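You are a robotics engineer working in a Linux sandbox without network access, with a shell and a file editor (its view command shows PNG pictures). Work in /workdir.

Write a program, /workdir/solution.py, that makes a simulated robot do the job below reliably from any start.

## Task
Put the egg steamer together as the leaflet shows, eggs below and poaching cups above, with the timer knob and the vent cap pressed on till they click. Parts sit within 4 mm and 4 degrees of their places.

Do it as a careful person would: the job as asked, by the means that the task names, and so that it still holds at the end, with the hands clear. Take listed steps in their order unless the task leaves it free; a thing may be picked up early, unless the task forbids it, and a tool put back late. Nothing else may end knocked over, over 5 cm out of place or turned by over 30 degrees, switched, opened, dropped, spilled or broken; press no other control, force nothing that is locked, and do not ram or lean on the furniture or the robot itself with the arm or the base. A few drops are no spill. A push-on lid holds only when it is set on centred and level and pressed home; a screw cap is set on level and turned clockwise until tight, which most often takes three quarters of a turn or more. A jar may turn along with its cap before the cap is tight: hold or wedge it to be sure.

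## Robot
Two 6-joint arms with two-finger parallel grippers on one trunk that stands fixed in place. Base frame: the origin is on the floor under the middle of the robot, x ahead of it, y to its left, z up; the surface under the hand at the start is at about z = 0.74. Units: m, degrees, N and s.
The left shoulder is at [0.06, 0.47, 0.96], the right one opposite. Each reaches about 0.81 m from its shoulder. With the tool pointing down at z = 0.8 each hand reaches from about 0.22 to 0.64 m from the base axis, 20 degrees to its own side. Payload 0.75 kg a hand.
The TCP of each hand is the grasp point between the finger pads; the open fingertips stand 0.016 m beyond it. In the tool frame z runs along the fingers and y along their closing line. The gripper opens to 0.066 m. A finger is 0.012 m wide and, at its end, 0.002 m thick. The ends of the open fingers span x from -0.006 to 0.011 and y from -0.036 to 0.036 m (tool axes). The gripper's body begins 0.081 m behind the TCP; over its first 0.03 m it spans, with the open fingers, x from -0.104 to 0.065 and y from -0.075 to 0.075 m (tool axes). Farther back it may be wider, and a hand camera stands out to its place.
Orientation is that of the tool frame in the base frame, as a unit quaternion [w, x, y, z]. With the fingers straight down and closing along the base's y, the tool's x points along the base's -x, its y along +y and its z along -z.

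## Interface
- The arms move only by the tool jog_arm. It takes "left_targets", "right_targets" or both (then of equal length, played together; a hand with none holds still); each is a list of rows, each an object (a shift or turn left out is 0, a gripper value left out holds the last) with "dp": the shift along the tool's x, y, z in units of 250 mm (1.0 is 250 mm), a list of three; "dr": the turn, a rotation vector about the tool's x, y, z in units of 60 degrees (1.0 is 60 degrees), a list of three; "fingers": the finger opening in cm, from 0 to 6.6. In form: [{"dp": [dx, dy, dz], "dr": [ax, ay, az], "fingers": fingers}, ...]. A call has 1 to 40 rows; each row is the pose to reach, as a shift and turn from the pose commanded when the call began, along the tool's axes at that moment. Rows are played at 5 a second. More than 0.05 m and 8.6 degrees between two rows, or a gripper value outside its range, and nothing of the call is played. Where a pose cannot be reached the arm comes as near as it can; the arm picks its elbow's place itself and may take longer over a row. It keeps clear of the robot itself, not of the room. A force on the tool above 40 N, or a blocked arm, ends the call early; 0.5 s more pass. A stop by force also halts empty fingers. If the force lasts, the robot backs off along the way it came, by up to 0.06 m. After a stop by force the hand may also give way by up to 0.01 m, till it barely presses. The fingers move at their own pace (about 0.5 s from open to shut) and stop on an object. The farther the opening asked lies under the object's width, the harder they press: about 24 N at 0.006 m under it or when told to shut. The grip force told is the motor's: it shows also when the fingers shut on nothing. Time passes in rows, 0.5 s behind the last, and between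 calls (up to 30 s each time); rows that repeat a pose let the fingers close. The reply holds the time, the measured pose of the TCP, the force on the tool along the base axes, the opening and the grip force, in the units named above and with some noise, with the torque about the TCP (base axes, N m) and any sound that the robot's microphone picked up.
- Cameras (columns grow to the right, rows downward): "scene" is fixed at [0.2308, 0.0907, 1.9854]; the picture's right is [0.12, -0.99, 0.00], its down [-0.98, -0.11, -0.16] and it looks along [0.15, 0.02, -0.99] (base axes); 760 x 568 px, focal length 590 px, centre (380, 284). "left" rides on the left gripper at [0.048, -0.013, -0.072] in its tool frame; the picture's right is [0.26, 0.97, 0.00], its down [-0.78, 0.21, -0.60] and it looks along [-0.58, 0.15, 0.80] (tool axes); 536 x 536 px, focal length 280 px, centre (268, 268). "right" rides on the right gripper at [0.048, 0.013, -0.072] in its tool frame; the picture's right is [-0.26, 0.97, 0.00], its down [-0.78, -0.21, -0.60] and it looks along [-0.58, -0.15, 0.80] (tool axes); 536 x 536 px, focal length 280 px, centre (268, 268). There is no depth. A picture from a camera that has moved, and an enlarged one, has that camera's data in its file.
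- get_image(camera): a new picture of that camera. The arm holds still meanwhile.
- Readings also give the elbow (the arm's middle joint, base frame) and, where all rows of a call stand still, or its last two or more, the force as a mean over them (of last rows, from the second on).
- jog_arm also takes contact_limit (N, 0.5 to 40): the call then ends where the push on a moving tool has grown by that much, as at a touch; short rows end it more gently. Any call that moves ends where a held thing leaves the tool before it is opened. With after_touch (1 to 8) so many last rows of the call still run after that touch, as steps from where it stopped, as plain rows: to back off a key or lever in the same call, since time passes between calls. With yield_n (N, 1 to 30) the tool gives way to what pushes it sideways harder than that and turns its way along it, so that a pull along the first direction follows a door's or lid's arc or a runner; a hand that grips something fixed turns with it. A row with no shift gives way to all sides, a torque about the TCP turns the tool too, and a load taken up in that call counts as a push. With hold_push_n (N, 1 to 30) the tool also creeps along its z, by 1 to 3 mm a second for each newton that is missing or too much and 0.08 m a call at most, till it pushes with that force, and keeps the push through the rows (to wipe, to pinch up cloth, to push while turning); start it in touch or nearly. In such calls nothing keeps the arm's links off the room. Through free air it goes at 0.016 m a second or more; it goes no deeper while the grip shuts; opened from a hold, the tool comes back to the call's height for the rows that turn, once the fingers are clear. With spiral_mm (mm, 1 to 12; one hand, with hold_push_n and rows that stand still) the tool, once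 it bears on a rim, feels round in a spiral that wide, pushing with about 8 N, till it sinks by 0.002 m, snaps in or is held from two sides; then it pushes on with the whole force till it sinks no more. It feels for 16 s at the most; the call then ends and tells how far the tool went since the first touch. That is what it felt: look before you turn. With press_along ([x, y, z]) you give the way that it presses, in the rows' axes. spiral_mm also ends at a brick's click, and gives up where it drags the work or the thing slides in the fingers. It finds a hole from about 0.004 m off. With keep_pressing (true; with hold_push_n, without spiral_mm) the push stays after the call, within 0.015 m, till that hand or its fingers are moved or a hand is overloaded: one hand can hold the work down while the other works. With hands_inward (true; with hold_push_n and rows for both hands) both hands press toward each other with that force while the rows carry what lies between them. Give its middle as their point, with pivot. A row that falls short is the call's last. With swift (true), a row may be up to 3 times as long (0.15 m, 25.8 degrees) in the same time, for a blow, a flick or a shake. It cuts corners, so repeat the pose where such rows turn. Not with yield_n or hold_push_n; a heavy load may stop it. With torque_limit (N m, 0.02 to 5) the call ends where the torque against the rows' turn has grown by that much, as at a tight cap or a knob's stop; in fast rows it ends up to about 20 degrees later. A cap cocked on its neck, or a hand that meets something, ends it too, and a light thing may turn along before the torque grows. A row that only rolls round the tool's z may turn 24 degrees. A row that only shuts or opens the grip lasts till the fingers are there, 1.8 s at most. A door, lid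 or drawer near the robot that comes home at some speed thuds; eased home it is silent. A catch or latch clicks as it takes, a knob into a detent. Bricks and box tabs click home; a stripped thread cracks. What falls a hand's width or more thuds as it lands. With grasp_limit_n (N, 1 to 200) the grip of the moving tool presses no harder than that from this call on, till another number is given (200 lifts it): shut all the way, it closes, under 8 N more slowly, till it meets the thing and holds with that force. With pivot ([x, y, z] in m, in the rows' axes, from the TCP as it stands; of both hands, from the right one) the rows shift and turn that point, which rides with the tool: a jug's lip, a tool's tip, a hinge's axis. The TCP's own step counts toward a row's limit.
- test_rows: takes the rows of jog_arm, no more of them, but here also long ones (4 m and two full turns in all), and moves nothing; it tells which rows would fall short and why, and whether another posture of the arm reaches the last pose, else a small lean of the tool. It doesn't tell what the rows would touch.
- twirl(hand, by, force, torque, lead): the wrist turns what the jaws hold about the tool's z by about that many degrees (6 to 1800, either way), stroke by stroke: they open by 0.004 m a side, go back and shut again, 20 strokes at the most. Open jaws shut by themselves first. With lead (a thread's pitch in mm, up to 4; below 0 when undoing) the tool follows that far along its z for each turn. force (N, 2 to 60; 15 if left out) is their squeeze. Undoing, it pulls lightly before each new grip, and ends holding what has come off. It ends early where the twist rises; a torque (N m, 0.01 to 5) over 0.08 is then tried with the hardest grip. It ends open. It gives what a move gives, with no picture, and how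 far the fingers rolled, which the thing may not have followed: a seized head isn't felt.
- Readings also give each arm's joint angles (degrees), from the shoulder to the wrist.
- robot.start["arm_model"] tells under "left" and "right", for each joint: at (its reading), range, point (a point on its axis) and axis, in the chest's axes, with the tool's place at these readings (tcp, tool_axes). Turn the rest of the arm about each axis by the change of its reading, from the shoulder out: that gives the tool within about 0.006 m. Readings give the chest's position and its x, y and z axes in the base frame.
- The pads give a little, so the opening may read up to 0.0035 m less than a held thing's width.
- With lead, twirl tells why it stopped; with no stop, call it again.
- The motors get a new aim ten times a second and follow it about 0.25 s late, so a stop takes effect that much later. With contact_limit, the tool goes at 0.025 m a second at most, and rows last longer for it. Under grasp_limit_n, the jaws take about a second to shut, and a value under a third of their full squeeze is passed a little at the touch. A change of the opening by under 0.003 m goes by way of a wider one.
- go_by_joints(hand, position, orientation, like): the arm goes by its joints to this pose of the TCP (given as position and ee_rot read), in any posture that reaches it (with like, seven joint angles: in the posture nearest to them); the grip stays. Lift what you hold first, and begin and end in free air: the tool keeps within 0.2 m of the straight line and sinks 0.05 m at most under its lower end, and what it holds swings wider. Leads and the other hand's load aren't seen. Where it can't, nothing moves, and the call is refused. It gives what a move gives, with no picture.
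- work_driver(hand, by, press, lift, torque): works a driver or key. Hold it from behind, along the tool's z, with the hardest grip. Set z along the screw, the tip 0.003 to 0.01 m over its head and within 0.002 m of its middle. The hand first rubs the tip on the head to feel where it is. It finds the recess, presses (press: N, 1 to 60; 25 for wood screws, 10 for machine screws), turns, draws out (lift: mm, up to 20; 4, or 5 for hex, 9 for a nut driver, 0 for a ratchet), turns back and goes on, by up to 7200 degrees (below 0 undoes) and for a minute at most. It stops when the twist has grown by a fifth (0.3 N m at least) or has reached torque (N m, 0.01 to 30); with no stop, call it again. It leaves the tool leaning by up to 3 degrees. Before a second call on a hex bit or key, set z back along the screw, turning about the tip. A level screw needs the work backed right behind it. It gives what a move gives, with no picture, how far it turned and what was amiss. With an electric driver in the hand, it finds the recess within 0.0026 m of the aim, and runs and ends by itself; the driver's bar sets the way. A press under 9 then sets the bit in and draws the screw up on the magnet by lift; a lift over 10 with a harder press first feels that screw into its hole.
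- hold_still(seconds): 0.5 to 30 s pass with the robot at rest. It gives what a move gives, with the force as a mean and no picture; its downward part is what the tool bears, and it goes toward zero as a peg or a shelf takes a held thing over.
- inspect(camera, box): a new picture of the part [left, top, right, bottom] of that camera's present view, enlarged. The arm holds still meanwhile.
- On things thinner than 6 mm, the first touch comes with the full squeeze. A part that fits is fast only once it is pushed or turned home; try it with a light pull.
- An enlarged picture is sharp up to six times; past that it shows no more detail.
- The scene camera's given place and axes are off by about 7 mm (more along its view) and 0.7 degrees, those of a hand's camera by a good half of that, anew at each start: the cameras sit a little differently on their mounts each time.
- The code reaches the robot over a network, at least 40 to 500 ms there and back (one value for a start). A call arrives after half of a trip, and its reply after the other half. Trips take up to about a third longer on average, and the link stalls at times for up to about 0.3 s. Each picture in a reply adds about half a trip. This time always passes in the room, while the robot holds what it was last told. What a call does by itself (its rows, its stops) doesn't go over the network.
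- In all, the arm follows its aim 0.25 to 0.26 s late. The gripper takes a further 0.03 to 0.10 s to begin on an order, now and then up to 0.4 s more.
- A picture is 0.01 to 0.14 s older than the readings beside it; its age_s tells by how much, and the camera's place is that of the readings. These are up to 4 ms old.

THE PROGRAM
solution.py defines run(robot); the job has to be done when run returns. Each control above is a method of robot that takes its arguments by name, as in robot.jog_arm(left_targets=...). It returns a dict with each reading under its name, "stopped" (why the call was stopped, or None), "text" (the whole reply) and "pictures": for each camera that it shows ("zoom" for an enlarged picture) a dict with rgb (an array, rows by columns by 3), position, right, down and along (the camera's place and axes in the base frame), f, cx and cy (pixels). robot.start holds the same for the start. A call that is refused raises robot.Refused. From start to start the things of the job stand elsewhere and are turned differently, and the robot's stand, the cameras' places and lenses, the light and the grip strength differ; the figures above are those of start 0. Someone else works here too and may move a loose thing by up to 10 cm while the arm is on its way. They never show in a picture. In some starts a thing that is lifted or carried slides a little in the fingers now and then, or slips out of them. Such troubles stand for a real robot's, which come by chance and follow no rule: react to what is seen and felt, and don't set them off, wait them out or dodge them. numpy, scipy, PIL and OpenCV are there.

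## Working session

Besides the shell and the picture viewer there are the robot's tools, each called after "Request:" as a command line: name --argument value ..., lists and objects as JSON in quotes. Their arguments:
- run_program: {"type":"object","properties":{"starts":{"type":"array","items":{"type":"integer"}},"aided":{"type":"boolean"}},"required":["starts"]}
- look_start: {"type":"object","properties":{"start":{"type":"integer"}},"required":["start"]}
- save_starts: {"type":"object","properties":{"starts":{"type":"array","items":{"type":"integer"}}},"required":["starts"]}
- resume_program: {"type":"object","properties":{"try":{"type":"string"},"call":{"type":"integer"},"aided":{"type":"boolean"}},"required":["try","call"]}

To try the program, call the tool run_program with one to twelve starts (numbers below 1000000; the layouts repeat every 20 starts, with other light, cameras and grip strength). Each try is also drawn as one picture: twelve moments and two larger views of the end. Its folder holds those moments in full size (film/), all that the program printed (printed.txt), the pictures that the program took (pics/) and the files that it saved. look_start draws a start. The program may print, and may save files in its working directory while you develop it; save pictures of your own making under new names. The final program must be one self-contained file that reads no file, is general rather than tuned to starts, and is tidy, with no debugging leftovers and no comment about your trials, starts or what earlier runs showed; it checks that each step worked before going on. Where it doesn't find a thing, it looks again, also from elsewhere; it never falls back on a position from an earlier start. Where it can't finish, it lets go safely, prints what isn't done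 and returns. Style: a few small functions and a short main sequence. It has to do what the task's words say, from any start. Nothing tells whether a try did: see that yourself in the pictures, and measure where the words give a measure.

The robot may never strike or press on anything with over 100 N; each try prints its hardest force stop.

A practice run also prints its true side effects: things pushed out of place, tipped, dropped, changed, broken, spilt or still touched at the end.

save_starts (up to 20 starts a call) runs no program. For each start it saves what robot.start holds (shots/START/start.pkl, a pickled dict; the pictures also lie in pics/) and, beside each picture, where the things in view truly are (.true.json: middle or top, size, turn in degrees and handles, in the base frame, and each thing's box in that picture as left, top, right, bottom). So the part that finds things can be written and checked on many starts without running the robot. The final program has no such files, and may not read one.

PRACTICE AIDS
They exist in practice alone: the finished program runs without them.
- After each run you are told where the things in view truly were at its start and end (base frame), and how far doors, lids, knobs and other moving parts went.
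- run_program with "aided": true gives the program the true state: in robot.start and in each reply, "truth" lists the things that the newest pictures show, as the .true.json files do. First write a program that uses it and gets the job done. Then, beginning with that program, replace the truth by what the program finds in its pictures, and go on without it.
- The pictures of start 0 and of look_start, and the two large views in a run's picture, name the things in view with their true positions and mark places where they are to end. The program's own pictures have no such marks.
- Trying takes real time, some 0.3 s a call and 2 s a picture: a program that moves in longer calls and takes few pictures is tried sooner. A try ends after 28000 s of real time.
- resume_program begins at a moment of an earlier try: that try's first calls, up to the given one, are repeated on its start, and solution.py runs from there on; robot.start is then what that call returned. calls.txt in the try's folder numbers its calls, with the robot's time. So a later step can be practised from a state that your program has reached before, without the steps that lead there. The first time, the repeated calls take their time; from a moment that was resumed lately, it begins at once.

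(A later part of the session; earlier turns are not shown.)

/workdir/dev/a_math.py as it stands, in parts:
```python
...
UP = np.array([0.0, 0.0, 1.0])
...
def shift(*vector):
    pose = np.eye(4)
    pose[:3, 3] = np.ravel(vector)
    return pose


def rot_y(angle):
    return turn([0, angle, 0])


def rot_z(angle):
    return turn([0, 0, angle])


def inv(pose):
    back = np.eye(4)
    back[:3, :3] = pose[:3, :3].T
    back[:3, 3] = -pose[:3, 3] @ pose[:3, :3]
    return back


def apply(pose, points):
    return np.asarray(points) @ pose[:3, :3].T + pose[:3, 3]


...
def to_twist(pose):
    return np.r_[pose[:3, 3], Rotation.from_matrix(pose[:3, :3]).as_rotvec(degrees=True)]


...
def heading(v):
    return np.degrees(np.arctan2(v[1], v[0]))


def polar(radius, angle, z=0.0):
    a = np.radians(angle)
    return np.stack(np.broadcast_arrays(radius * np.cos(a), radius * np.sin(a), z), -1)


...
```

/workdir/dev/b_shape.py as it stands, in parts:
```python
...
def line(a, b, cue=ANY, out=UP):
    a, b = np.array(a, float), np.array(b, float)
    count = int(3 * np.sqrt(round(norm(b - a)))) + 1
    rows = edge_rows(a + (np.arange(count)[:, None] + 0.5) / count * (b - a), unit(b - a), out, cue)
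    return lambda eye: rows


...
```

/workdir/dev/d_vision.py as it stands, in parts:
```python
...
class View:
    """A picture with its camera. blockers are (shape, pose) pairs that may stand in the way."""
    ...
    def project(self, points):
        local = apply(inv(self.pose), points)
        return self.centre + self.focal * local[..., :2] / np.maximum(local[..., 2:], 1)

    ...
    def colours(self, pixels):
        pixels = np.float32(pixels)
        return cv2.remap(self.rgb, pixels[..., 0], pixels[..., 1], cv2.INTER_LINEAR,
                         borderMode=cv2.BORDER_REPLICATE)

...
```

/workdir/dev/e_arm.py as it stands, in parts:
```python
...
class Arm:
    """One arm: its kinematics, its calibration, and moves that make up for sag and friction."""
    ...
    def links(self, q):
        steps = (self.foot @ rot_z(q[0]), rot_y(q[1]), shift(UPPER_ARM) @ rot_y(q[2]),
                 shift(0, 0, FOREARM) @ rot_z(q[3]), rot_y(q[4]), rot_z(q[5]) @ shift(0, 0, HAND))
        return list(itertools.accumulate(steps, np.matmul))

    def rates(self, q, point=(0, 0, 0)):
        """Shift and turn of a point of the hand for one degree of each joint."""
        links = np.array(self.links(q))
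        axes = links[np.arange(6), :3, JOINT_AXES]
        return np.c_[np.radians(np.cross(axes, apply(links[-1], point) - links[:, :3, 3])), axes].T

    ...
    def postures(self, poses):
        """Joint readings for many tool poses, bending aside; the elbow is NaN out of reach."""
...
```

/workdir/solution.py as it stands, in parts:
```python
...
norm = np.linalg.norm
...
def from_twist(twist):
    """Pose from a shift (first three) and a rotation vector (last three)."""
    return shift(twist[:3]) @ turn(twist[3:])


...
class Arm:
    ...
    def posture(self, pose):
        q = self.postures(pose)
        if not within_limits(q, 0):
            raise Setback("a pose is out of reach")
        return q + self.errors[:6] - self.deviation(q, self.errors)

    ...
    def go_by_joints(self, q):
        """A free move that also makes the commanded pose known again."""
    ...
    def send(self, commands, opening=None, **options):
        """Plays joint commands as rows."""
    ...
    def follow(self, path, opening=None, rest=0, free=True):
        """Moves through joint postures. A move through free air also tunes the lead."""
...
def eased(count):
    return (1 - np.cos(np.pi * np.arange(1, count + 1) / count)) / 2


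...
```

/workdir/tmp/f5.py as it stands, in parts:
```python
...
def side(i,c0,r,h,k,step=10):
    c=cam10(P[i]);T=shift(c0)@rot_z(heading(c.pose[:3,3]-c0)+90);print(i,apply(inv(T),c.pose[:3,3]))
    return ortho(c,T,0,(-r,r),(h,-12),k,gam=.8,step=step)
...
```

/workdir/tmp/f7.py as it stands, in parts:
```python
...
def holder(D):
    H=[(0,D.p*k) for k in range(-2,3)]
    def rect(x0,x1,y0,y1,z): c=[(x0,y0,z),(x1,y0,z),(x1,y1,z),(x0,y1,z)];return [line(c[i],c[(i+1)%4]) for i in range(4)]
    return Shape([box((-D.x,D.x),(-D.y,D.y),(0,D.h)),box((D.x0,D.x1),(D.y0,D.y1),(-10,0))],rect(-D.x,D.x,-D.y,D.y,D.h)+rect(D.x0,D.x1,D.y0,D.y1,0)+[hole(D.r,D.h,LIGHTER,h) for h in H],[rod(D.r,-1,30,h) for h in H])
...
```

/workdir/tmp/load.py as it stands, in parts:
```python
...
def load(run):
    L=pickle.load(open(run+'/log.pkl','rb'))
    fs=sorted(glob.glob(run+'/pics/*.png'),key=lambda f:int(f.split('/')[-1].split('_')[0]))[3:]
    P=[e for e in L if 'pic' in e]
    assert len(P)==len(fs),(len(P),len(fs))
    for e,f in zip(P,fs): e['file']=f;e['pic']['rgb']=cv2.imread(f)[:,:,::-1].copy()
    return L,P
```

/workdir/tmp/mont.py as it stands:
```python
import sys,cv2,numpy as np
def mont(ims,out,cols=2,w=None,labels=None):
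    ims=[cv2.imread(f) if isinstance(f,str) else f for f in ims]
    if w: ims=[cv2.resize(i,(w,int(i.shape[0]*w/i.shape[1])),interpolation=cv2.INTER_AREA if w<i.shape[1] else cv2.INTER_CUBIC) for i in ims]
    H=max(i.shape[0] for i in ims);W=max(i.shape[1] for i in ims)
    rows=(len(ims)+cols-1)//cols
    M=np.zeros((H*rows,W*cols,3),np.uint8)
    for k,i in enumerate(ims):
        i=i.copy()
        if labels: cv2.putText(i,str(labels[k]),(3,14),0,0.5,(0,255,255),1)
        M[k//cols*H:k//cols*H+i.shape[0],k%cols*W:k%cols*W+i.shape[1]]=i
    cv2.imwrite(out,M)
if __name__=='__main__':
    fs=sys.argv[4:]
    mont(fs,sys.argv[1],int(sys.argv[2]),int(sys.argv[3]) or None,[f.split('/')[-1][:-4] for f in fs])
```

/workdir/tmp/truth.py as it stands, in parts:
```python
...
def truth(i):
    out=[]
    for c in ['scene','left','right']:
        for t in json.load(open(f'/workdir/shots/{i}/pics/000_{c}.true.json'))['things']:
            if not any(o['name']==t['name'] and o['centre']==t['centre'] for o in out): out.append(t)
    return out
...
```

Request:
run_program --starts '[10]' --aided true

```text
start 10: the program ran to its end; ended at 274 s after 213 calls; force stops 0; side effects: none; picture: runs/008_start10/film.png
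truly, at the start (base frame, m): steamer base middle [0.513, -0.008, 0.772], turned -90.0 degrees; egg rack middle [0.341, 0.357, 0.781], turned 20.0 degrees; brown egg middle [0.56, 0.17, 0.768], turned -156.0 degrees; brown egg middle [0.425, 0.162, 0.765], turned -40.0 degrees; brown egg middle [0.659, 0.039, 0.768], turned 174.0 degrees; brown egg middle [0.372, 0.007, 0.781], turned -90.0 degrees; brown egg middle [0.314, -0.219, 0.77], turned 16.0 degrees; steam ring middle [0.58, 0.311, 0.78], turned 6.0 degrees; poaching tier middle [0.367, -0.33, 0.778], turned -90.0 degrees; poaching cup middle [0.304, 0.205, 0.765], turned -90.0 degrees; poaching cup middle [0.304, 0.127, 0.765], turned -90.0 degrees; poaching cup middle [0.278, 0.034, 0.765], turned 112.0 degrees; poaching cup middle [0.261, -0.046, 0.762], turned -61.0 degrees; domed lid middle [0.563, -0.33, 0.796], turned -90.0 degrees; water beaker middle [0.376, -0.12, 0.78], turned 175.0 degrees; vent cap middle [0.521, -0.212, 0.748], turned 7.0 degrees
truly, at the end (base frame, m): steamer base middle [0.513, -0.008, 0.772], turned -90.0 degrees; egg rack middle [0.341, 0.357, 0.781], turned 20.0 degrees; brown egg middle [0.56, 0.17, 0.768], turned -156.0 degrees; brown egg middle [0.425, 0.162, 0.765], turned -40.0 degrees; brown egg middle [0.659, 0.039, 0.768], turned 174.0 degrees; brown egg middle [0.372, 0.007, 0.781], turned -90.0 degrees; brown egg middle [0.314, -0.219, 0.77], turned 16.0 degrees; steam ring middle [0.58, 0.311, 0.78], turned 6.0 degrees; poaching tier middle [0.367, -0.33, 0.778], turned -90.0 degrees; poaching cup middle [0.304, 0.205, 0.765], turned -90.0 degrees; poaching cup middle [0.304, 0.127, 0.765], turned -90.0 degrees; poaching cup middle [0.278, 0.034,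 0.765], turned 112.0 degrees; poaching cup middle [0.261, -0.046, 0.762], turned -61.0 degrees; domed lid middle [0.563, -0.33, 0.796], turned -90.0 degrees; water beaker middle [0.376, -0.12, 0.78], turned 175.0 degrees; vent cap middle [0.521, -0.212, 0.748], turned 7.0 degrees
```

```bash
cd /workdir && cat dev/[a-e]_*.py > tmp/lib.py && cat > tmp/q1.py <<'EOF'
import pickle,sys
sys.path.insert(0,'/workdir/tmp')
from lib import *
np.set_printoptions(precision=2,suppress=True,linewidth=200)
class R: start=pickle.load(open('/workdir/shots/10/start.pkl','rb'))
a=Arm(R,'right')
L=pickle.load(open('/workdir/runs/008_start10/log.pkl','rb'))
for e in L:
    r=e['r'];J=a.rates(e['q']);e['tau']=J[:3].T@r['right_contact_force']*57.3/1000+J[3:].T@r['right_wrist_torque']
if __name__=='__main__':
  for tag in('jog','go'):
    D=[e for e in L if e['tag']==tag]
    d=np.array([e['q']-e['cmd'] for e in D]);t=np.array([e['tau'] for e in D])
    print(tag,'mean',d.mean(0),'std',d.std(0),'tau',t.mean(0),t.std(0))
    for j in range(6):
        k=np.polyfit(t[:,j],d[:,j],1);print('  ',j,k,np.std(d[:,j]-np.polyval(k,t[:,j])).round(3))
  print([round(b['r']['time']-a['r']['time'],1) for a,b in zip(L,L[1:]) if b['tag']=='go0'])
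  print(L[-2]['r']['text'])
EOF
python3 tmp/q1.py
```

```text
jog mean [-0.06  1.21  0.44 -0.06  0.23 -0.07] std [0.23 0.47 0.43 0.19 0.22 0.34] tau [-0.03  0.24  0.02 -0.02 -0.08  0.  ] [0.28 0.54 1.48 0.12 0.97 0.06]
   0 [ 0.25 -0.05] 0.222
   1 [-0.34  1.29] 0.436
   2 [0.24 0.44] 0.241
   3 [-0.14 -0.06] 0.188
   4 [-0.01  0.23] 0.215
   5 [ 4.3  -0.07] 0.23
go mean [-0.    1.1   0.56 -0.09  0.19 -0.07] std [0.24 0.39 0.4  0.2  0.18 0.38] tau [ 0.01  0.24  0.25 -0.02  0.09 -0.01] [0.3  0.5  1.23 0.13 0.79 0.06]
   0 [ 0.34 -0.  ] 0.213
   1 [-0.24  1.16] 0.37
   2 [0.28 0.49] 0.2
   3 [-0.26 -0.09] 0.202
   4 [-0.04  0.19] 0.181
   5 [ 4.86 -0.04] 0.259
[0.8, 0.9, 0.9, 0.8, 0.8, 0.9, 0.9, 0.8, 0.9, 0.8, 0.9, 0.9, 0.8, 0.8, 0.8, 0.9, 0.8, 0.8, 0.8, 0.9, 0.8, 0.8, 0.9, 0.9, 0.9, 0.8, 0.9, 0.8, 0.8, 0.9, 0.9, 0.9, 0.8, 0.8, 0.9, 0.8, 0.8, 0.9, 0.8, 0.8]
time: 273.1
left_position: [0.3259, 0.1387, 1.0142]
left_ee_rot: [-0.005, 0.002, 1.0, 0.009]
left_contact_force: [-0.8, -0.9, 0.0]
left_wrist_torque: [0.0, 0.0, 0.0]
left_gripper_width: 0.066
left_finger_force: 0.0
left_joint angles: [51.4, 14.0, 0.0, 80.4, -0.2, 86.9, 51.1]
left_elbow: [0.1411, 0.368, 1.237]
right_position: [0.5611, -0.5265, 1.042]
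right_ee_rot: [0.148, 0.269, 0.946, 0.107]
right_contact_force: [-6.0, 1.4, -3.0]
right_wrist_torque: [0.04, -0.04, 0.08]
right_gripper_width: 0.066
right_finger_force: 0.1
right_joint angles: [-10.6, 16.3, 0.0, 74.2, 11.1, 71.6, 19.3]
right_elbow: [0.1991, -0.496, 1.2311]
chest position: [-0.0001, -0.0001, 0.96]
chest axes: [[1.0, 0.0, 0.0], [0.0, 1.0, 0.0], [0.0, 0.0, 1.0]]
```

```bash
cd /workdir && cat > tmp/q2.py <<'EOF'
from q1 import *
RES={}
for tag in('jog','go'):
    D=[e for e in L if e['tag']==tag]
    q=np.array([e['q'] for e in D]);c=np.array([e['cmd'] for e in D]);dq=np.diff(q,axis=0);d=(q-c)[1:];res=np.zeros_like(d)
    for j in range(6):
        m=abs(dq[:,j])>.3;A=np.c_[np.ones(m.sum()),np.sign(dq[m,j]),dq[m,j]]
        if m.sum()<5: continue
        k=np.linalg.lstsq(A,d[m,j])[0];res[m,j]=d[m,j]-A@k;print(tag,j,m.sum(),k,res[m,j].std().round(3))
    RES[tag]=res,c[1:]
res,c=RES['jog']
P=np.array([a.links(x)[-1] for x in c]);Rr=Rotation.from_matrix(P[:,:3,:3])
qt=Rr.as_quat();qt*=np.sign(qt[:,1:2])
C={'pos':P[:,:3,3],'quat':qt*114.6,'rotvec':Rr.as_rotvec(degrees=True),'mat':P[:,:3,:3].reshape(-1,9)*57.3,'q':c,'xyz':Rr.as_euler('xyz',True),'XYZ':Rr.as_euler('XYZ',True),
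 'rel':np.array([to_twist(inv(P[i-1])@P[i]) for i in range(len(P))])}
fr=np.arange(.4,12,.01)
for k,X in C.items():
    for i in range(X.shape[1]):
        E=np.exp(2j*np.pi*fr[:,None]*X[:,i]);pw=(abs(E@res)**2/np.maximum((res**2).sum(0),1e-9))
        b=pw.sum(1).argmax()
        if pw[b].sum()>14: print(k,i,'step',round(1/fr[b],3),pw[b])
EOF
python3 tmp/q2.py
```

```text
jog 0 20 [-0.02 -0.32  0.14] 0.052
jog 1 10 [ 1.16 -0.71 -0.07] 0.129
jog 2 69 [ 0.45 -0.38 -0.06] 0.201
jog 3 95 [-0.03 -0.13  0.03] 0.146
jog 4 96 [ 0.23 -0.08  0.02] 0.203
jog 5 74 [-0.08 -0.29 -0.04] 0.174
go 0 10 [-0.   -0.35  0.2 ] 0.049
go 2 15 [ 0.56 -0.56  0.12] 0.168
go 3 33 [-0.07 -0.15  0.01] 0.145
go 4 25 [ 0.16 -0.04 -0.03] 0.164
go 5 24 [-0.03 -0.4   0.04] 0.171
pos 0 step 0.085 [1.18 0.09 7.26 3.27 3.83 0.88]
pos 1 step 0.195 [3.4  0.12 0.36 5.41 2.57 4.23]
pos 2 step 0.09 [2.36 1.93 2.3  3.26 0.05 4.76]
quat 3 step 0.087 [3.55 2.   5.02 0.2  2.71 2.04]
rotvec 2 step 0.148 [2.34 1.4  1.65 7.83 2.41 0.91]
mat 0 step 0.254 [1.98 1.06 5.09 0.83 5.48 1.8 ]
mat 2 step 0.195 [0.92 2.2  2.94 4.44 2.7  1.53]
q 3 step 0.087 [0.65 4.19 4.9  0.32 4.53 3.14]
q 4 step 0.177 [ 1.15  2.46  0.6   2.17  1.01 10.55]
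q 5 step 0.114 [0.66 0.32 4.02 2.52 6.3  0.88]
xyz 0 step 0.179 [1.86 2.37 0.75 4.64 1.46 4.21]
xyz 2 step 0.806 [1.15 2.44 6.49 0.61 3.93 1.44]
XYZ 1 step 0.209 [0.91 2.21 2.89 4.47 2.49 1.64]
rel 0 step 0.206 [4.14 3.11 1.74 2.65 1.6  4.45]
rel 2 step 0.353 [1.53 3.15 2.79 3.07 5.13 1.63]
rel 3 step 0.115 [0.43 3.41 1.9  1.67 0.24 7.55]
rel 4 step 0.398 [0.69 0.63 1.48 7.3  1.56 6.58]
```

```bash
cd /workdir && cat > tmp/q3.py <<'EOF'
from q1 import *
D=[e for e in L if e['tag'] in('jog','go')]
q=np.array([e['q'] for e in D]);c=np.array([e['cmd'] for e in D]);dq=np.diff(q,axis=0);d=(q-c)[1:];dc=np.diff(c,axis=0);res=np.full_like(d,np.nan)
F=np.array([.26,.75,.5,.18,.15,.33])
for j in range(6):
    m=abs(dq[:,j])>.15;y=d[m,j]+F[j]*np.sign(dq[m,j]);res[m,j]=y-y.mean()
    for nm,X in(('dc',dc),('c',c[1:]-c.mean(0))):
        A=np.c_[np.ones(m.sum()),X[m]];k=np.linalg.lstsq(A,y)[0];print(j,nm,m.sum(),k,y.std().round(2),(y-A@k).std().round(3))
import numpy.ma as ma
print(ma.corrcoef(ma.masked_invalid(res).T).data)
for j in(3,4,5): print(np.histogram(res[:,j][np.isfinite(res[:,j])],np.arange(-.6,.61,.1))[0], ma.corrcoef(ma.masked_invalid(np.c_[res[1:,j],res[:-1,j]]).T)[0,1])
# force model
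W=np.array([np.r_[e['r']['right_contact_force'],e['r']['right_wrist_torque']] for e in D]);A=np.c_[np.ones(len(D)),q-c]
k=np.linalg.lstsq(A,W)[0];print(k.T,W.std(0),(W-A@k).std(0))
EOF
python3 tmp/q3.py
```

```text
0 dc 50 [-0.02  0.03  0.05  0.02  0.03 -0.02  0.  ] 0.07 0.063
0 c 50 [-0.03  0.06  0.07  0.07  0.07  0.03  0.03] 0.07 0.06
1 dc 23 [ 1.16 -0.07 -0.   -0.16  0.03 -0.14  0.09] 0.15 0.127
1 c 23 [ 1.16 -0.32 -0.2  -0.49 -0.08 -0.39  0.07] 0.15 0.106
2 dc 107 [ 0.47 -0.07  0.13  0.13 -0.02  0.05  0.02] 0.21 0.202
2 c 107 [0.47 0.07 0.23 0.22 0.02 0.07 0.02] 0.21 0.2
3 dc 143 [-0.04  0.01 -0.01 -0.02  0.05 -0.01  0.01] 0.17 0.159
3 c 143 [-0.04  0.04  0.04 -0.02  0.07 -0.02  0.02] 0.17 0.161
4 dc 143 [ 0.22 -0.07 -0.14 -0.13 -0.02 -0.02 -0.02] 0.22 0.204
4 c 143 [ 0.21 -0.22 -0.22 -0.2  -0.06 -0.05 -0.03] 0.22 0.204
5 dc 114 [-0.07  0.04 -0.15 -0.11  0.06 -0.07 -0.01] 0.18 0.169
5 c 114 [-0.07  0.03 -0.16 -0.08  0.06 -0.02  0.01] 0.18 0.176
[[ 1.   -0.63  0.02 -0.65  0.07  0.71]
 [-0.63  1.   -0.95  0.02  0.58 -0.3 ]
 [ 0.02 -0.95  1.    0.21 -0.72 -0.14]
 [-0.65  0.02  0.21  1.   -0.12 -0.42]
 [ 0.07  0.58 -0.72 -0.12  1.    0.18]
 [ 0.71 -0.3  -0.14 -0.42  0.18  1.  ]]
[ 0  1  3 13 27 27 28 27 13  4  0  0] 0.041591445493437434
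[ 1  1  6 21 21 23 27 15 13 11  3  1] 0.09365714476105005
[ 0  1  3 12 22 24 18 21  5  5  2  1] 0.05956705756893971
[[ 0.43 -1.24  4.54 -7.36  0.58 -8.93  0.27]
 [-0.47  1.24 -0.44  1.47  0.42  1.51  0.3 ]
 [ 2.91 -0.58 -0.38 -4.41  0.37 -3.65  0.09]
 [ 0.01 -0.06 -0.   -0.01  0.06  0.01  0.03]
 [ 0.07 -0.03 -0.02 -0.08  0.01 -0.02  0.02]
 [-0.03 -0.03  0.01  0.01 -0.11  0.02 -0.16]] [4.53 0.9  1.68 0.03 0.05 0.06] [1.15 0.5  0.76 0.03 0.05 0.04]
```

```bash
cd /workdir && cat >> tmp/q3.py <<'EOF'
P=np.array([a.links(x)[-1] for x in c]);P0=a.links(L[0]['cmd'])[-1]
T=np.array([np.r_[(p-P0)[:3,3],to_twist(p@inv(P0))[3:]] for p in P]);r=np.nan_to_num(res)
g=np.arange(-4,4.01,.125);G=np.stack(np.meshgrid(g[g>=0],g,g),-1).reshape(-1,3)
for nm,X in (('abs',T[1:,3:]),('rel',np.diff(T,axis=0)[:,3:]),('pos',T[1:,:3]/3)):
    pw=abs(np.exp(2j*np.pi*np.float32(G@X.T))@r)**2/(r**2).sum(0)
    for j in range(6): print(nm,j,G[pw[:,j].argmax()],pw[pw[:,j].argmax()])
EOF
python3 tmp/q3.py | tail -18
```

```text
abs 0 [ 1.75  2.75 -3.75] [10.82  2.66  3.31  2.04  2.13  1.17]
abs 1 [ 0.   -3.12 -2.62] [0.39 9.76 2.06 0.13 1.44 1.23]
abs 2 [ 0.75 -1.5  -3.25] [ 0.03  6.2  10.02  1.22  5.52  0.66]
abs 3 [ 1.12  1.   -2.25] [ 3.36  0.09  2.15 12.65  1.53  0.48]
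abs 4 [ 1.12 -2.25 -2.38] [ 0.75  1.13  2.72  0.49 11.41  2.73]
abs 5 [ 0.38  3.38 -3.12] [ 1.64  1.2   0.66  1.28  0.2  10.98]
rel 0 [ 3.5   0.88 -2.12] [10.07  0.03  1.66  1.85  0.91  1.94]
rel 1 [ 3.62 -0.38  2.88] [1.93 9.07 2.72 0.49 0.27 2.17]
rel 2 [1.12 1.62 0.5 ] [ 0.49  0.04 13.95  1.15  6.35  1.12]
rel 3 [ 0.25 -0.12  0.12] [ 1.55  1.68  0.22 10.51  0.22  2.03]
rel 4 [ 3.12 -2.38  1.25] [ 0.11  0.27  0.3   0.28 10.34  0.18]
rel 5 [2.12 3.62 1.62] [ 1.75  0.32  1.42  0.42  1.83 11.35]
pos 0 [ 1.12 -1.38 -0.12] [8.92 0.52 0.71 0.43 3.08 2.82]
pos 1 [ 2.38 -3.88  1.25] [ 0.18 10.36  1.43  0.48  1.09  2.28]
pos 2 [ 0.38  1.38 -0.25] [0.17 2.73 9.08 2.13 4.18 0.21]
pos 3 [ 1.62 -2.75  2.62] [ 2.19  0.37  0.77 10.43  0.42  1.09]
pos 4 [0.25 1.12 0.75] [ 3.3   0.36  4.93  3.85 11.98  2.63]
pos 5 [ 2.62  1.38 -3.88] [2.75 1.76 0.35 2.22 0.28 9.65]
```

```bash
cd /workdir && cat > dev/x6.py <<'EOF'
import pickle,time
def run(robot):
    a=Arm(robot,'right');L=[]
    def rec(tag): L.append(dict(tag=tag,cmd=a.command.copy(),q=a.joints.copy(),foot=a.foot,r={k:v for k,v in a.reply.items() if k not in('pictures','truth')}))
    a.go_by_joints(a.joints)
    q0=np.array([-10,15,75,10,70,20.])
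    a.follow([a.joints+(q0-a.joints)*t for t in eased(20)]);a.go_by_joints(q0);rec('arrive')
    rng=np.random.default_rng(0);P=a.links(q0)[-1]
    for tag,amp,n,opt in (('trans',[6,6,6,0,0,0],1,{}),('yield',[3,3,3,1,1,1],1,dict(yield_n=30)),('contact',[3,3,3,1,1,1],1,dict(contact_limit=40)),('torque',[3,3,3,1,1,1],1,dict(torque_limit=5)),('fine',[3,3,3,1,1,1],6,{})):
        a.go_by_joints(q0)
        for i in range(36):
            q=a.posture(P@from_twist(rng.uniform(-1,1,6)*amp))
            try: a.send([a.command+(q-a.command)*(k+1)/n for k in range(n)],**opt);rec(tag)
            except Exception as e: print(tag,e);break
    pickle.dump(L,open('log.pkl','wb'))
EOF
cat dev/[a-e]_*.py dev/x6.py > solution.py; cat >> tmp/q3.py <<'EOF'
for nm,X in (('rot',T[1:,3:]),('pos',T[1:,:3])):
    Dm=norm(X[:,None]-X,axis=2)+9*np.eye(len(X));nn=Dm.argmin(1);print(nm,np.median(Dm.min(1)),(r*r[nn]).sum(0)/(r*r).sum(0))
EOF
python3 tmp/q3.py | tail -2
```

```text
rot 0.19822534177314505 [-0.12  0.01 -0.14  0.03 -0.19 -0.06]
pos 0.6408212451268314 [ 0.13  0.    0.04  0.19  0.09 -0.08]
```

Request:
run_program --starts '[10]' --aided true

```text
start 10: the program ran to its end; ended at 196 s after 188 calls; force stops 0; side effects: none; picture: runs/009_start10/film.png
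truly, at the start (base frame, m): steamer base middle [0.513, -0.008, 0.772], turned -90.0 degrees; egg rack middle [0.341, 0.357, 0.781], turned 20.0 degrees; brown egg middle [0.56, 0.17, 0.768], turned -156.0 degrees; brown egg middle [0.425, 0.162, 0.765], turned -40.0 degrees; brown egg middle [0.659, 0.039, 0.768], turned 174.0 degrees; brown egg middle [0.372, 0.007, 0.781], turned -90.0 degrees; brown egg middle [0.314, -0.219, 0.77], turned 16.0 degrees; steam ring middle [0.58, 0.311, 0.78], turned 6.0 degrees; poaching tier middle [0.367, -0.33, 0.778], turned -90.0 degrees; poaching cup middle [0.304, 0.205, 0.765], turned -90.0 degrees; poaching cup middle [0.304, 0.127, 0.765], turned -90.0 degrees; poaching cup middle [0.278, 0.034, 0.765], turned 112.0 degrees; poaching cup middle [0.261, -0.046, 0.762], turned -61.0 degrees; domed lid middle [0.563, -0.33, 0.796], turned -90.0 degrees; water beaker middle [0.376, -0.12, 0.78], turned 175.0 degrees; vent cap middle [0.521, -0.212, 0.748], turned 7.0 degrees
truly, at the end (base frame, m): steamer base middle [0.513, -0.008, 0.772], turned -90.0 degrees; egg rack middle [0.341, 0.357, 0.781], turned 20.0 degrees; brown egg middle [0.56, 0.17, 0.768], turned -156.0 degrees; brown egg middle [0.425, 0.162, 0.765], turned -40.0 degrees; brown egg middle [0.659, 0.039, 0.768], turned 174.0 degrees; brown egg middle [0.372, 0.007, 0.781], turned -90.0 degrees; brown egg middle [0.314, -0.219, 0.77], turned 16.0 degrees; steam ring middle [0.58, 0.311, 0.78], turned 6.0 degrees; poaching tier middle [0.367, -0.33, 0.778], turned -90.0 degrees; poaching cup middle [0.304, 0.205, 0.765], turned -90.0 degrees; poaching cup middle [0.304, 0.127, 0.765], turned -90.0 degrees; poaching cup middle [0.278, 0.034,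 0.765], turned 112.0 degrees; poaching cup middle [0.261, -0.046, 0.762], turned -61.0 degrees; domed lid middle [0.563, -0.33, 0.796], turned -90.0 degrees; water beaker middle [0.376, -0.12, 0.78], turned 175.0 degrees; vent cap middle [0.521, -0.212, 0.748], turned 7.0 degrees
```

```bash
cd /workdir && cat > tmp/q4.py <<'EOF'
from q1 import *
L=pickle.load(open('/workdir/runs/009_start10/log.pkl','rb'))
F=np.array([.26,.75,.5,.18,.15,.33])
for tag in('trans','yield','contact','torque','fine'):
    D=[e for e in L if e['tag']==tag]
    if len(D)<5: continue
    q=np.array([e['q'] for e in D]);c=np.array([e['cmd'] for e in D]);dq=np.diff(q,axis=0);d=(q-c)[1:];o=[]
    for j in range(6):
        m=abs(dq[:,j])>.15;y=d[m,j]+F[j]*np.sign(dq[m,j]);o.append((m.sum(),y.mean(),y.std()))
    o=np.array(o).T;print(tag,len(D),round((D[-1]['r']['time']-D[0]['r']['time'])/len(D),2),o[0],o[1],o[2])
    print('    ',np.int32(100*d[:,3]))
EOF
python3 tmp/q4.py 2>&1 | grep -v -i warn; cat runs/009_start10/printed.txt
```

```text
trans 36 0.81 [15. 14. 25.  7. 29. 14.] [-0.04  1.09  0.58  0.    0.23 -0.22] [0.04 0.07 0.2  0.07 0.08 0.06]
     [ 13 -12   8   5   6  14  -5  12  -9   0  13  12  -3   2  14   2   8  -8  -9  -4 -12  16   8  12  -5  -5  16  -6  11  -7  12  -6  12   7  -8]
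yield 36 0.81 [11.  7. 25. 31. 32. 23.] [-0.06  1.17  0.52 -0.01  0.26 -0.1 ] [0.11 0.16 0.25 0.19 0.21 0.2 ]
     [-20 -13   1  -7  40 -35   5 -14 -25   8 -38 -39   9   0  13 -57  22   9 -11  36 -42  16  25 -13  -7  34 -29   7  33 -21  27 -27  14 -31  -3]
contact 36 0.81 [ 5.  3. 19. 28. 31. 17.] [ 0.02  1.22  0.56 -0.08  0.17 -0.07] [0.1  0.03 0.17 0.18 0.19 0.2 ]
     [-44   1 -34  -6 -29 -32  25 -19  21 -19  11  10 -10 -34   8 -12  16 -18  22 -46   9 -43   7  13  20   5 -18  43 -40 -18  14 -16   0  14  -8]
torque 36 0.81 [10.  6. 24. 29. 27. 26.] [ 0.    1.16  0.55 -0.11  0.13 -0.01] [0.12 0.11 0.22 0.15 0.22 0.23]
     [-46   3 -42 -33  -7 -12   0 -40 -16  20  -2  -1 -18 -15  11 -46  21 -10  12 -22 -15   2 -24   1  18 -37 -25 -15 -50  25 -12 -10   2 -54  24]
fine 36 1.78 [12.  3. 19. 33. 33. 24.] [ 0.06  1.37  0.51 -0.11  0.17 -0.03] [0.05 0.04 0.2  0.14 0.22 0.22]
     [-34  17   1 -34  17 -33  -4   4 -36  -1 -32   6 -11 -41  -8  -9   9 -41  -5 -27 -18   4 -17 -49  -2 -10 -36 -27  -6   5 -10  -4 -15  -8  -6]
```

```bash
cd /workdir
cat tmp/truth.py; cat > tmp/r1.py <<'EOF'
import pickle,sys
from lib import *
from truth import truth
np.set_printoptions(precision=0,suppress=True,linewidth=200)
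class R: start=pickle.load(open('/workdir/shots/10/start.pkl','rb'))
print(R.start['arm_model']['right']['range'],R.start['arm_model']['left']['range'])
A=[Arm(R,s) for s in('left','right')]
for i in range(20):
    t=[t for t in truth(i) if 'base' in t['name']][0];B=shift(t['centre'][0]*1000,t['centre'][1]*1000,740)@rot_z(t['yaw'])@shift(-35.5,0,0);o=f'{i} yaw {t["yaw"]:.0f} '
    for nm,p in(('beaker',(128,34,70)),('knob',(128,-30,46)),('egg',(0,0,76)),('cap',(0,0,217))):
        c=apply(B,p);o+=f'| {nm} '
        for a in A:
            az=heading(c-a.foot[:3,3]);ls=np.arange(0,66,2.5);cc=c+(polar(49,az) if nm=='egg' else 0)
            q=a.postures(np.array([shift(cc)@rot_z(az)@rot_y(180-l)@shift(-2.5,0,-8) for l in ls]));ok=(q[:,1]<70.5)&(q[:,2]>24)
            o+=f'{a.side[0]}{norm((cc-a.foot[:3,3])[:2]):.0f}:'+(f'{ls[ok].min():.0f}-{ls[ok].max():.0f} ' if ok.any() else '- ')
    print(o)
EOF
python3 tmp/r1.py
```

```text
import json,glob
import numpy as np
def truth(i):
    out=[]
    for c in ['scene','left','right']:
        for t in json.load(open(f'/workdir/shots/{i}/pics/000_{c}.true.json'))['things']:
            if not any(o['name']==t['name'] and o['centre']==t['centre'] for o in out): out.append(t)
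    return out
if __name__=='__main__':
    import collections
    D=collections.defaultdict(list)
    for i in range(20):
        for t in truth(i): D[t['name']].append((i,t))
    for n in D:
        print('==',n,set(tuple(t['size']) for i,t in D[n]), set(k for i,t in D[n] for k in t))
        print('; '.join(f"{i}:{round(t['centre'][0]*1000)},{round(t['centre'][1]*1000)},{round(t['centre'][2]*1000)} y{int(t['yaw'])} t{t['tilt']}" for i,t in D[n]))
[[-175.0, 175.0], [-104.0, 70.0], [0.0, 0.0], [2.0, 178.0], [-175.0, 175.0], [-105.0, 126.0], [-175.0, 175.0]] [[-175.0, 175.0], [-104.0, 70.0], [0.0, 0.0], [2.0, 178.0], [-175.0, 175.0], [-105.0, 126.0], [-175.0, 175.0]]
0 yaw -94 | beaker l741:45-65 r766:60-65 | knob l688:28-65 r721:38-65 | egg l697:30-65 r887:- | cap l648:22-65 r838:- 
1 yaw -90 | beaker l761:55-65 r696:30-65 | knob l716:35-65 r646:15-65 | egg l701:30-65 r805:- | cap l652:25-65 r756:55-65 
2 yaw -90 | beaker l759:55-65 r627:10-65 | knob l718:38-65 r577:0-65 | egg l692:28-65 r736:42-65 | cap l643:22-65 r687:35-65 
3 yaw -90 | beaker l725:38-65 r728:40-65 | knob l677:22-65 r681:25-65 | egg l670:22-65 r843:- | cap l621:18-65 r794:- 
4 yaw -88 | beaker l827:- r638:12-65 | knob l788:- r583:0-65 | egg l758:52-65 r730:40-65 | cap l709:40-65 r681:32-65 
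5 yaw -90 | beaker l758:52-65 r697:30-65 | knob l713:35-65 r647:15-65 | egg l699:30-65 r806:- | cap l650:25-65 r757:55-65 
6 yaw -176 | beaker l796:- r539:0-65 | knob l742:48-65 r572:0-65 | egg l891:- r718:35-65 | cap l842:- r669:30-65 
7 yaw -90 | beaker l830:- r641:12-65 | knob l788:- r587:0-65 | egg l763:55-65 r737:42-65 | cap l714:42-65 r688:35-65 
8 yaw -90 | beaker l758:52-65 r697:30-65 | knob l713:35-65 r647:15-65 | egg l699:30-65 r806:- | cap l650:25-65 r757:55-65 
9 yaw -90 | beaker l830:- r641:12-65 | knob l788:- r587:0-65 | egg l763:55-65 r737:42-65 | cap l714:42-65 r688:35-65 
10 yaw -90 | beaker l750:50-65 r611:5-65 | knob l710:35-65 r562:0-65 | egg l682:25-65 r722:38-65 | cap l633:20-65 r673:30-65 
11 yaw -87 | beaker l827:- r642:15-65 | knob l789:- r586:0-65 | egg l758:52-65 r733:40-65 | cap l709:40-65 r684:32-65 
12 yaw -91 | beaker l740:45-65 r773:- | knob l690:28-65 r726:40-65 | egg l692:28-65 r888:- | cap l643:22-65 r839:- 
13 yaw -90 | beaker l725:38-65 r728:40-65 | knob l677:22-65 r681:25-65 | egg l670:22-65 r843:- | cap l621:18-65 r794:- 
14 yaw 77 | beaker l701:30-65 r704:32-65 | knob l758:58-65 r742:48-65 | egg l847:- r675:22-65 | cap l798:- r626:18-65 
15 yaw 96 | beaker l708:32-65 r702:30-65 | knob l752:52-65 r755:55-65 | egg l877:- r716:35-65 | cap l828:- r667:28-65 
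16 yaw -90 | beaker l830:- r641:12-65 | knob l788:- r587:0-65 | egg l763:55-65 r737:42-65 | cap l714:42-65 r688:35-65 
17 yaw -90 | beaker l830:- r641:12-65 | knob l788:- r587:0-65 | egg l763:55-65 r737:42-65 | cap l714:42-65 r688:35-65 
18 yaw -90 | beaker l758:52-65 r697:30-65 | knob l713:35-65 r647:15-65 | egg l699:30-65 r806:- | cap l650:25-65 r757:55-65 
19 yaw -89 | beaker l906:- r587:0-65 | knob l870:- r528:0-65 | egg l833:- r664:20-65 | cap l784:- r615:15-65 
```

```bash
cd /workdir
cat > tmp/r2.py <<'EOF'
import pickle,sys
from lib import *
from truth import truth
from mont import mont
ims=[]
X,Y=np.meshgrid(np.arange(1050,150,-3.6),np.arange(720,-720,-3.6),indexing='ij')
for i in range(20):
    s=pickle.load(open(f'/workdir/shots/{i}/start.pkl','rb'));v=View(s['pictures']['scene'])
    im=np.uint8(np.clip(v.colours(v.project(np.stack([X,Y,X*0+740],-1)))-8,0,255))[:,:,::-1].copy()
    for x in(700,800): cv2.line(im,(0,int((1050-x)/3.6)),(400,int((1050-x)/3.6)),(0,255,0))
    ims.append(im);print(i,v.told[:3,3].round(),round(v.focal),end='; ')
mont(ims,'/workdir/tmp/a.png',4,None,list(range(20)))
EOF
rm -f tmp/a.png; python3 tmp/r2.py
```

```text
0 [ 231.   91. 1985.] 590; 1 [ 321.  460. 1849.] 506; 2 [ 111.  177. 1925.] 751; 3 [ 273. -207. 1841.] 626; 4 [ 228. -164. 1900.] 649; 5 [ -65.  -21. 2155.] 780; 6 [ 255.  -53. 1900.] 550; 7 [ 223.  262. 1940.] 534; 8 [ 176.  122. 1899.] 657; 9 [ 328. -330. 1890.] 584; 10 [ 210.  -47. 1875.] 570; 11 [  42.  289. 2264.] 780; 12 [ 266.   34. 1935.] 591; 13 [ 147.  333. 1860.] 582; 14 [ 220.  -54. 1919.] 611; 15 [2.580e+02 1.000e+00 1.923e+03] 690; 16 [ 143.  -92. 1859.] 634; 17 [ 154.  -16. 2229.] 780; 18 [ 270. -153. 1883.] 623; 19 [  34. -188. 1846.] 681; 
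```

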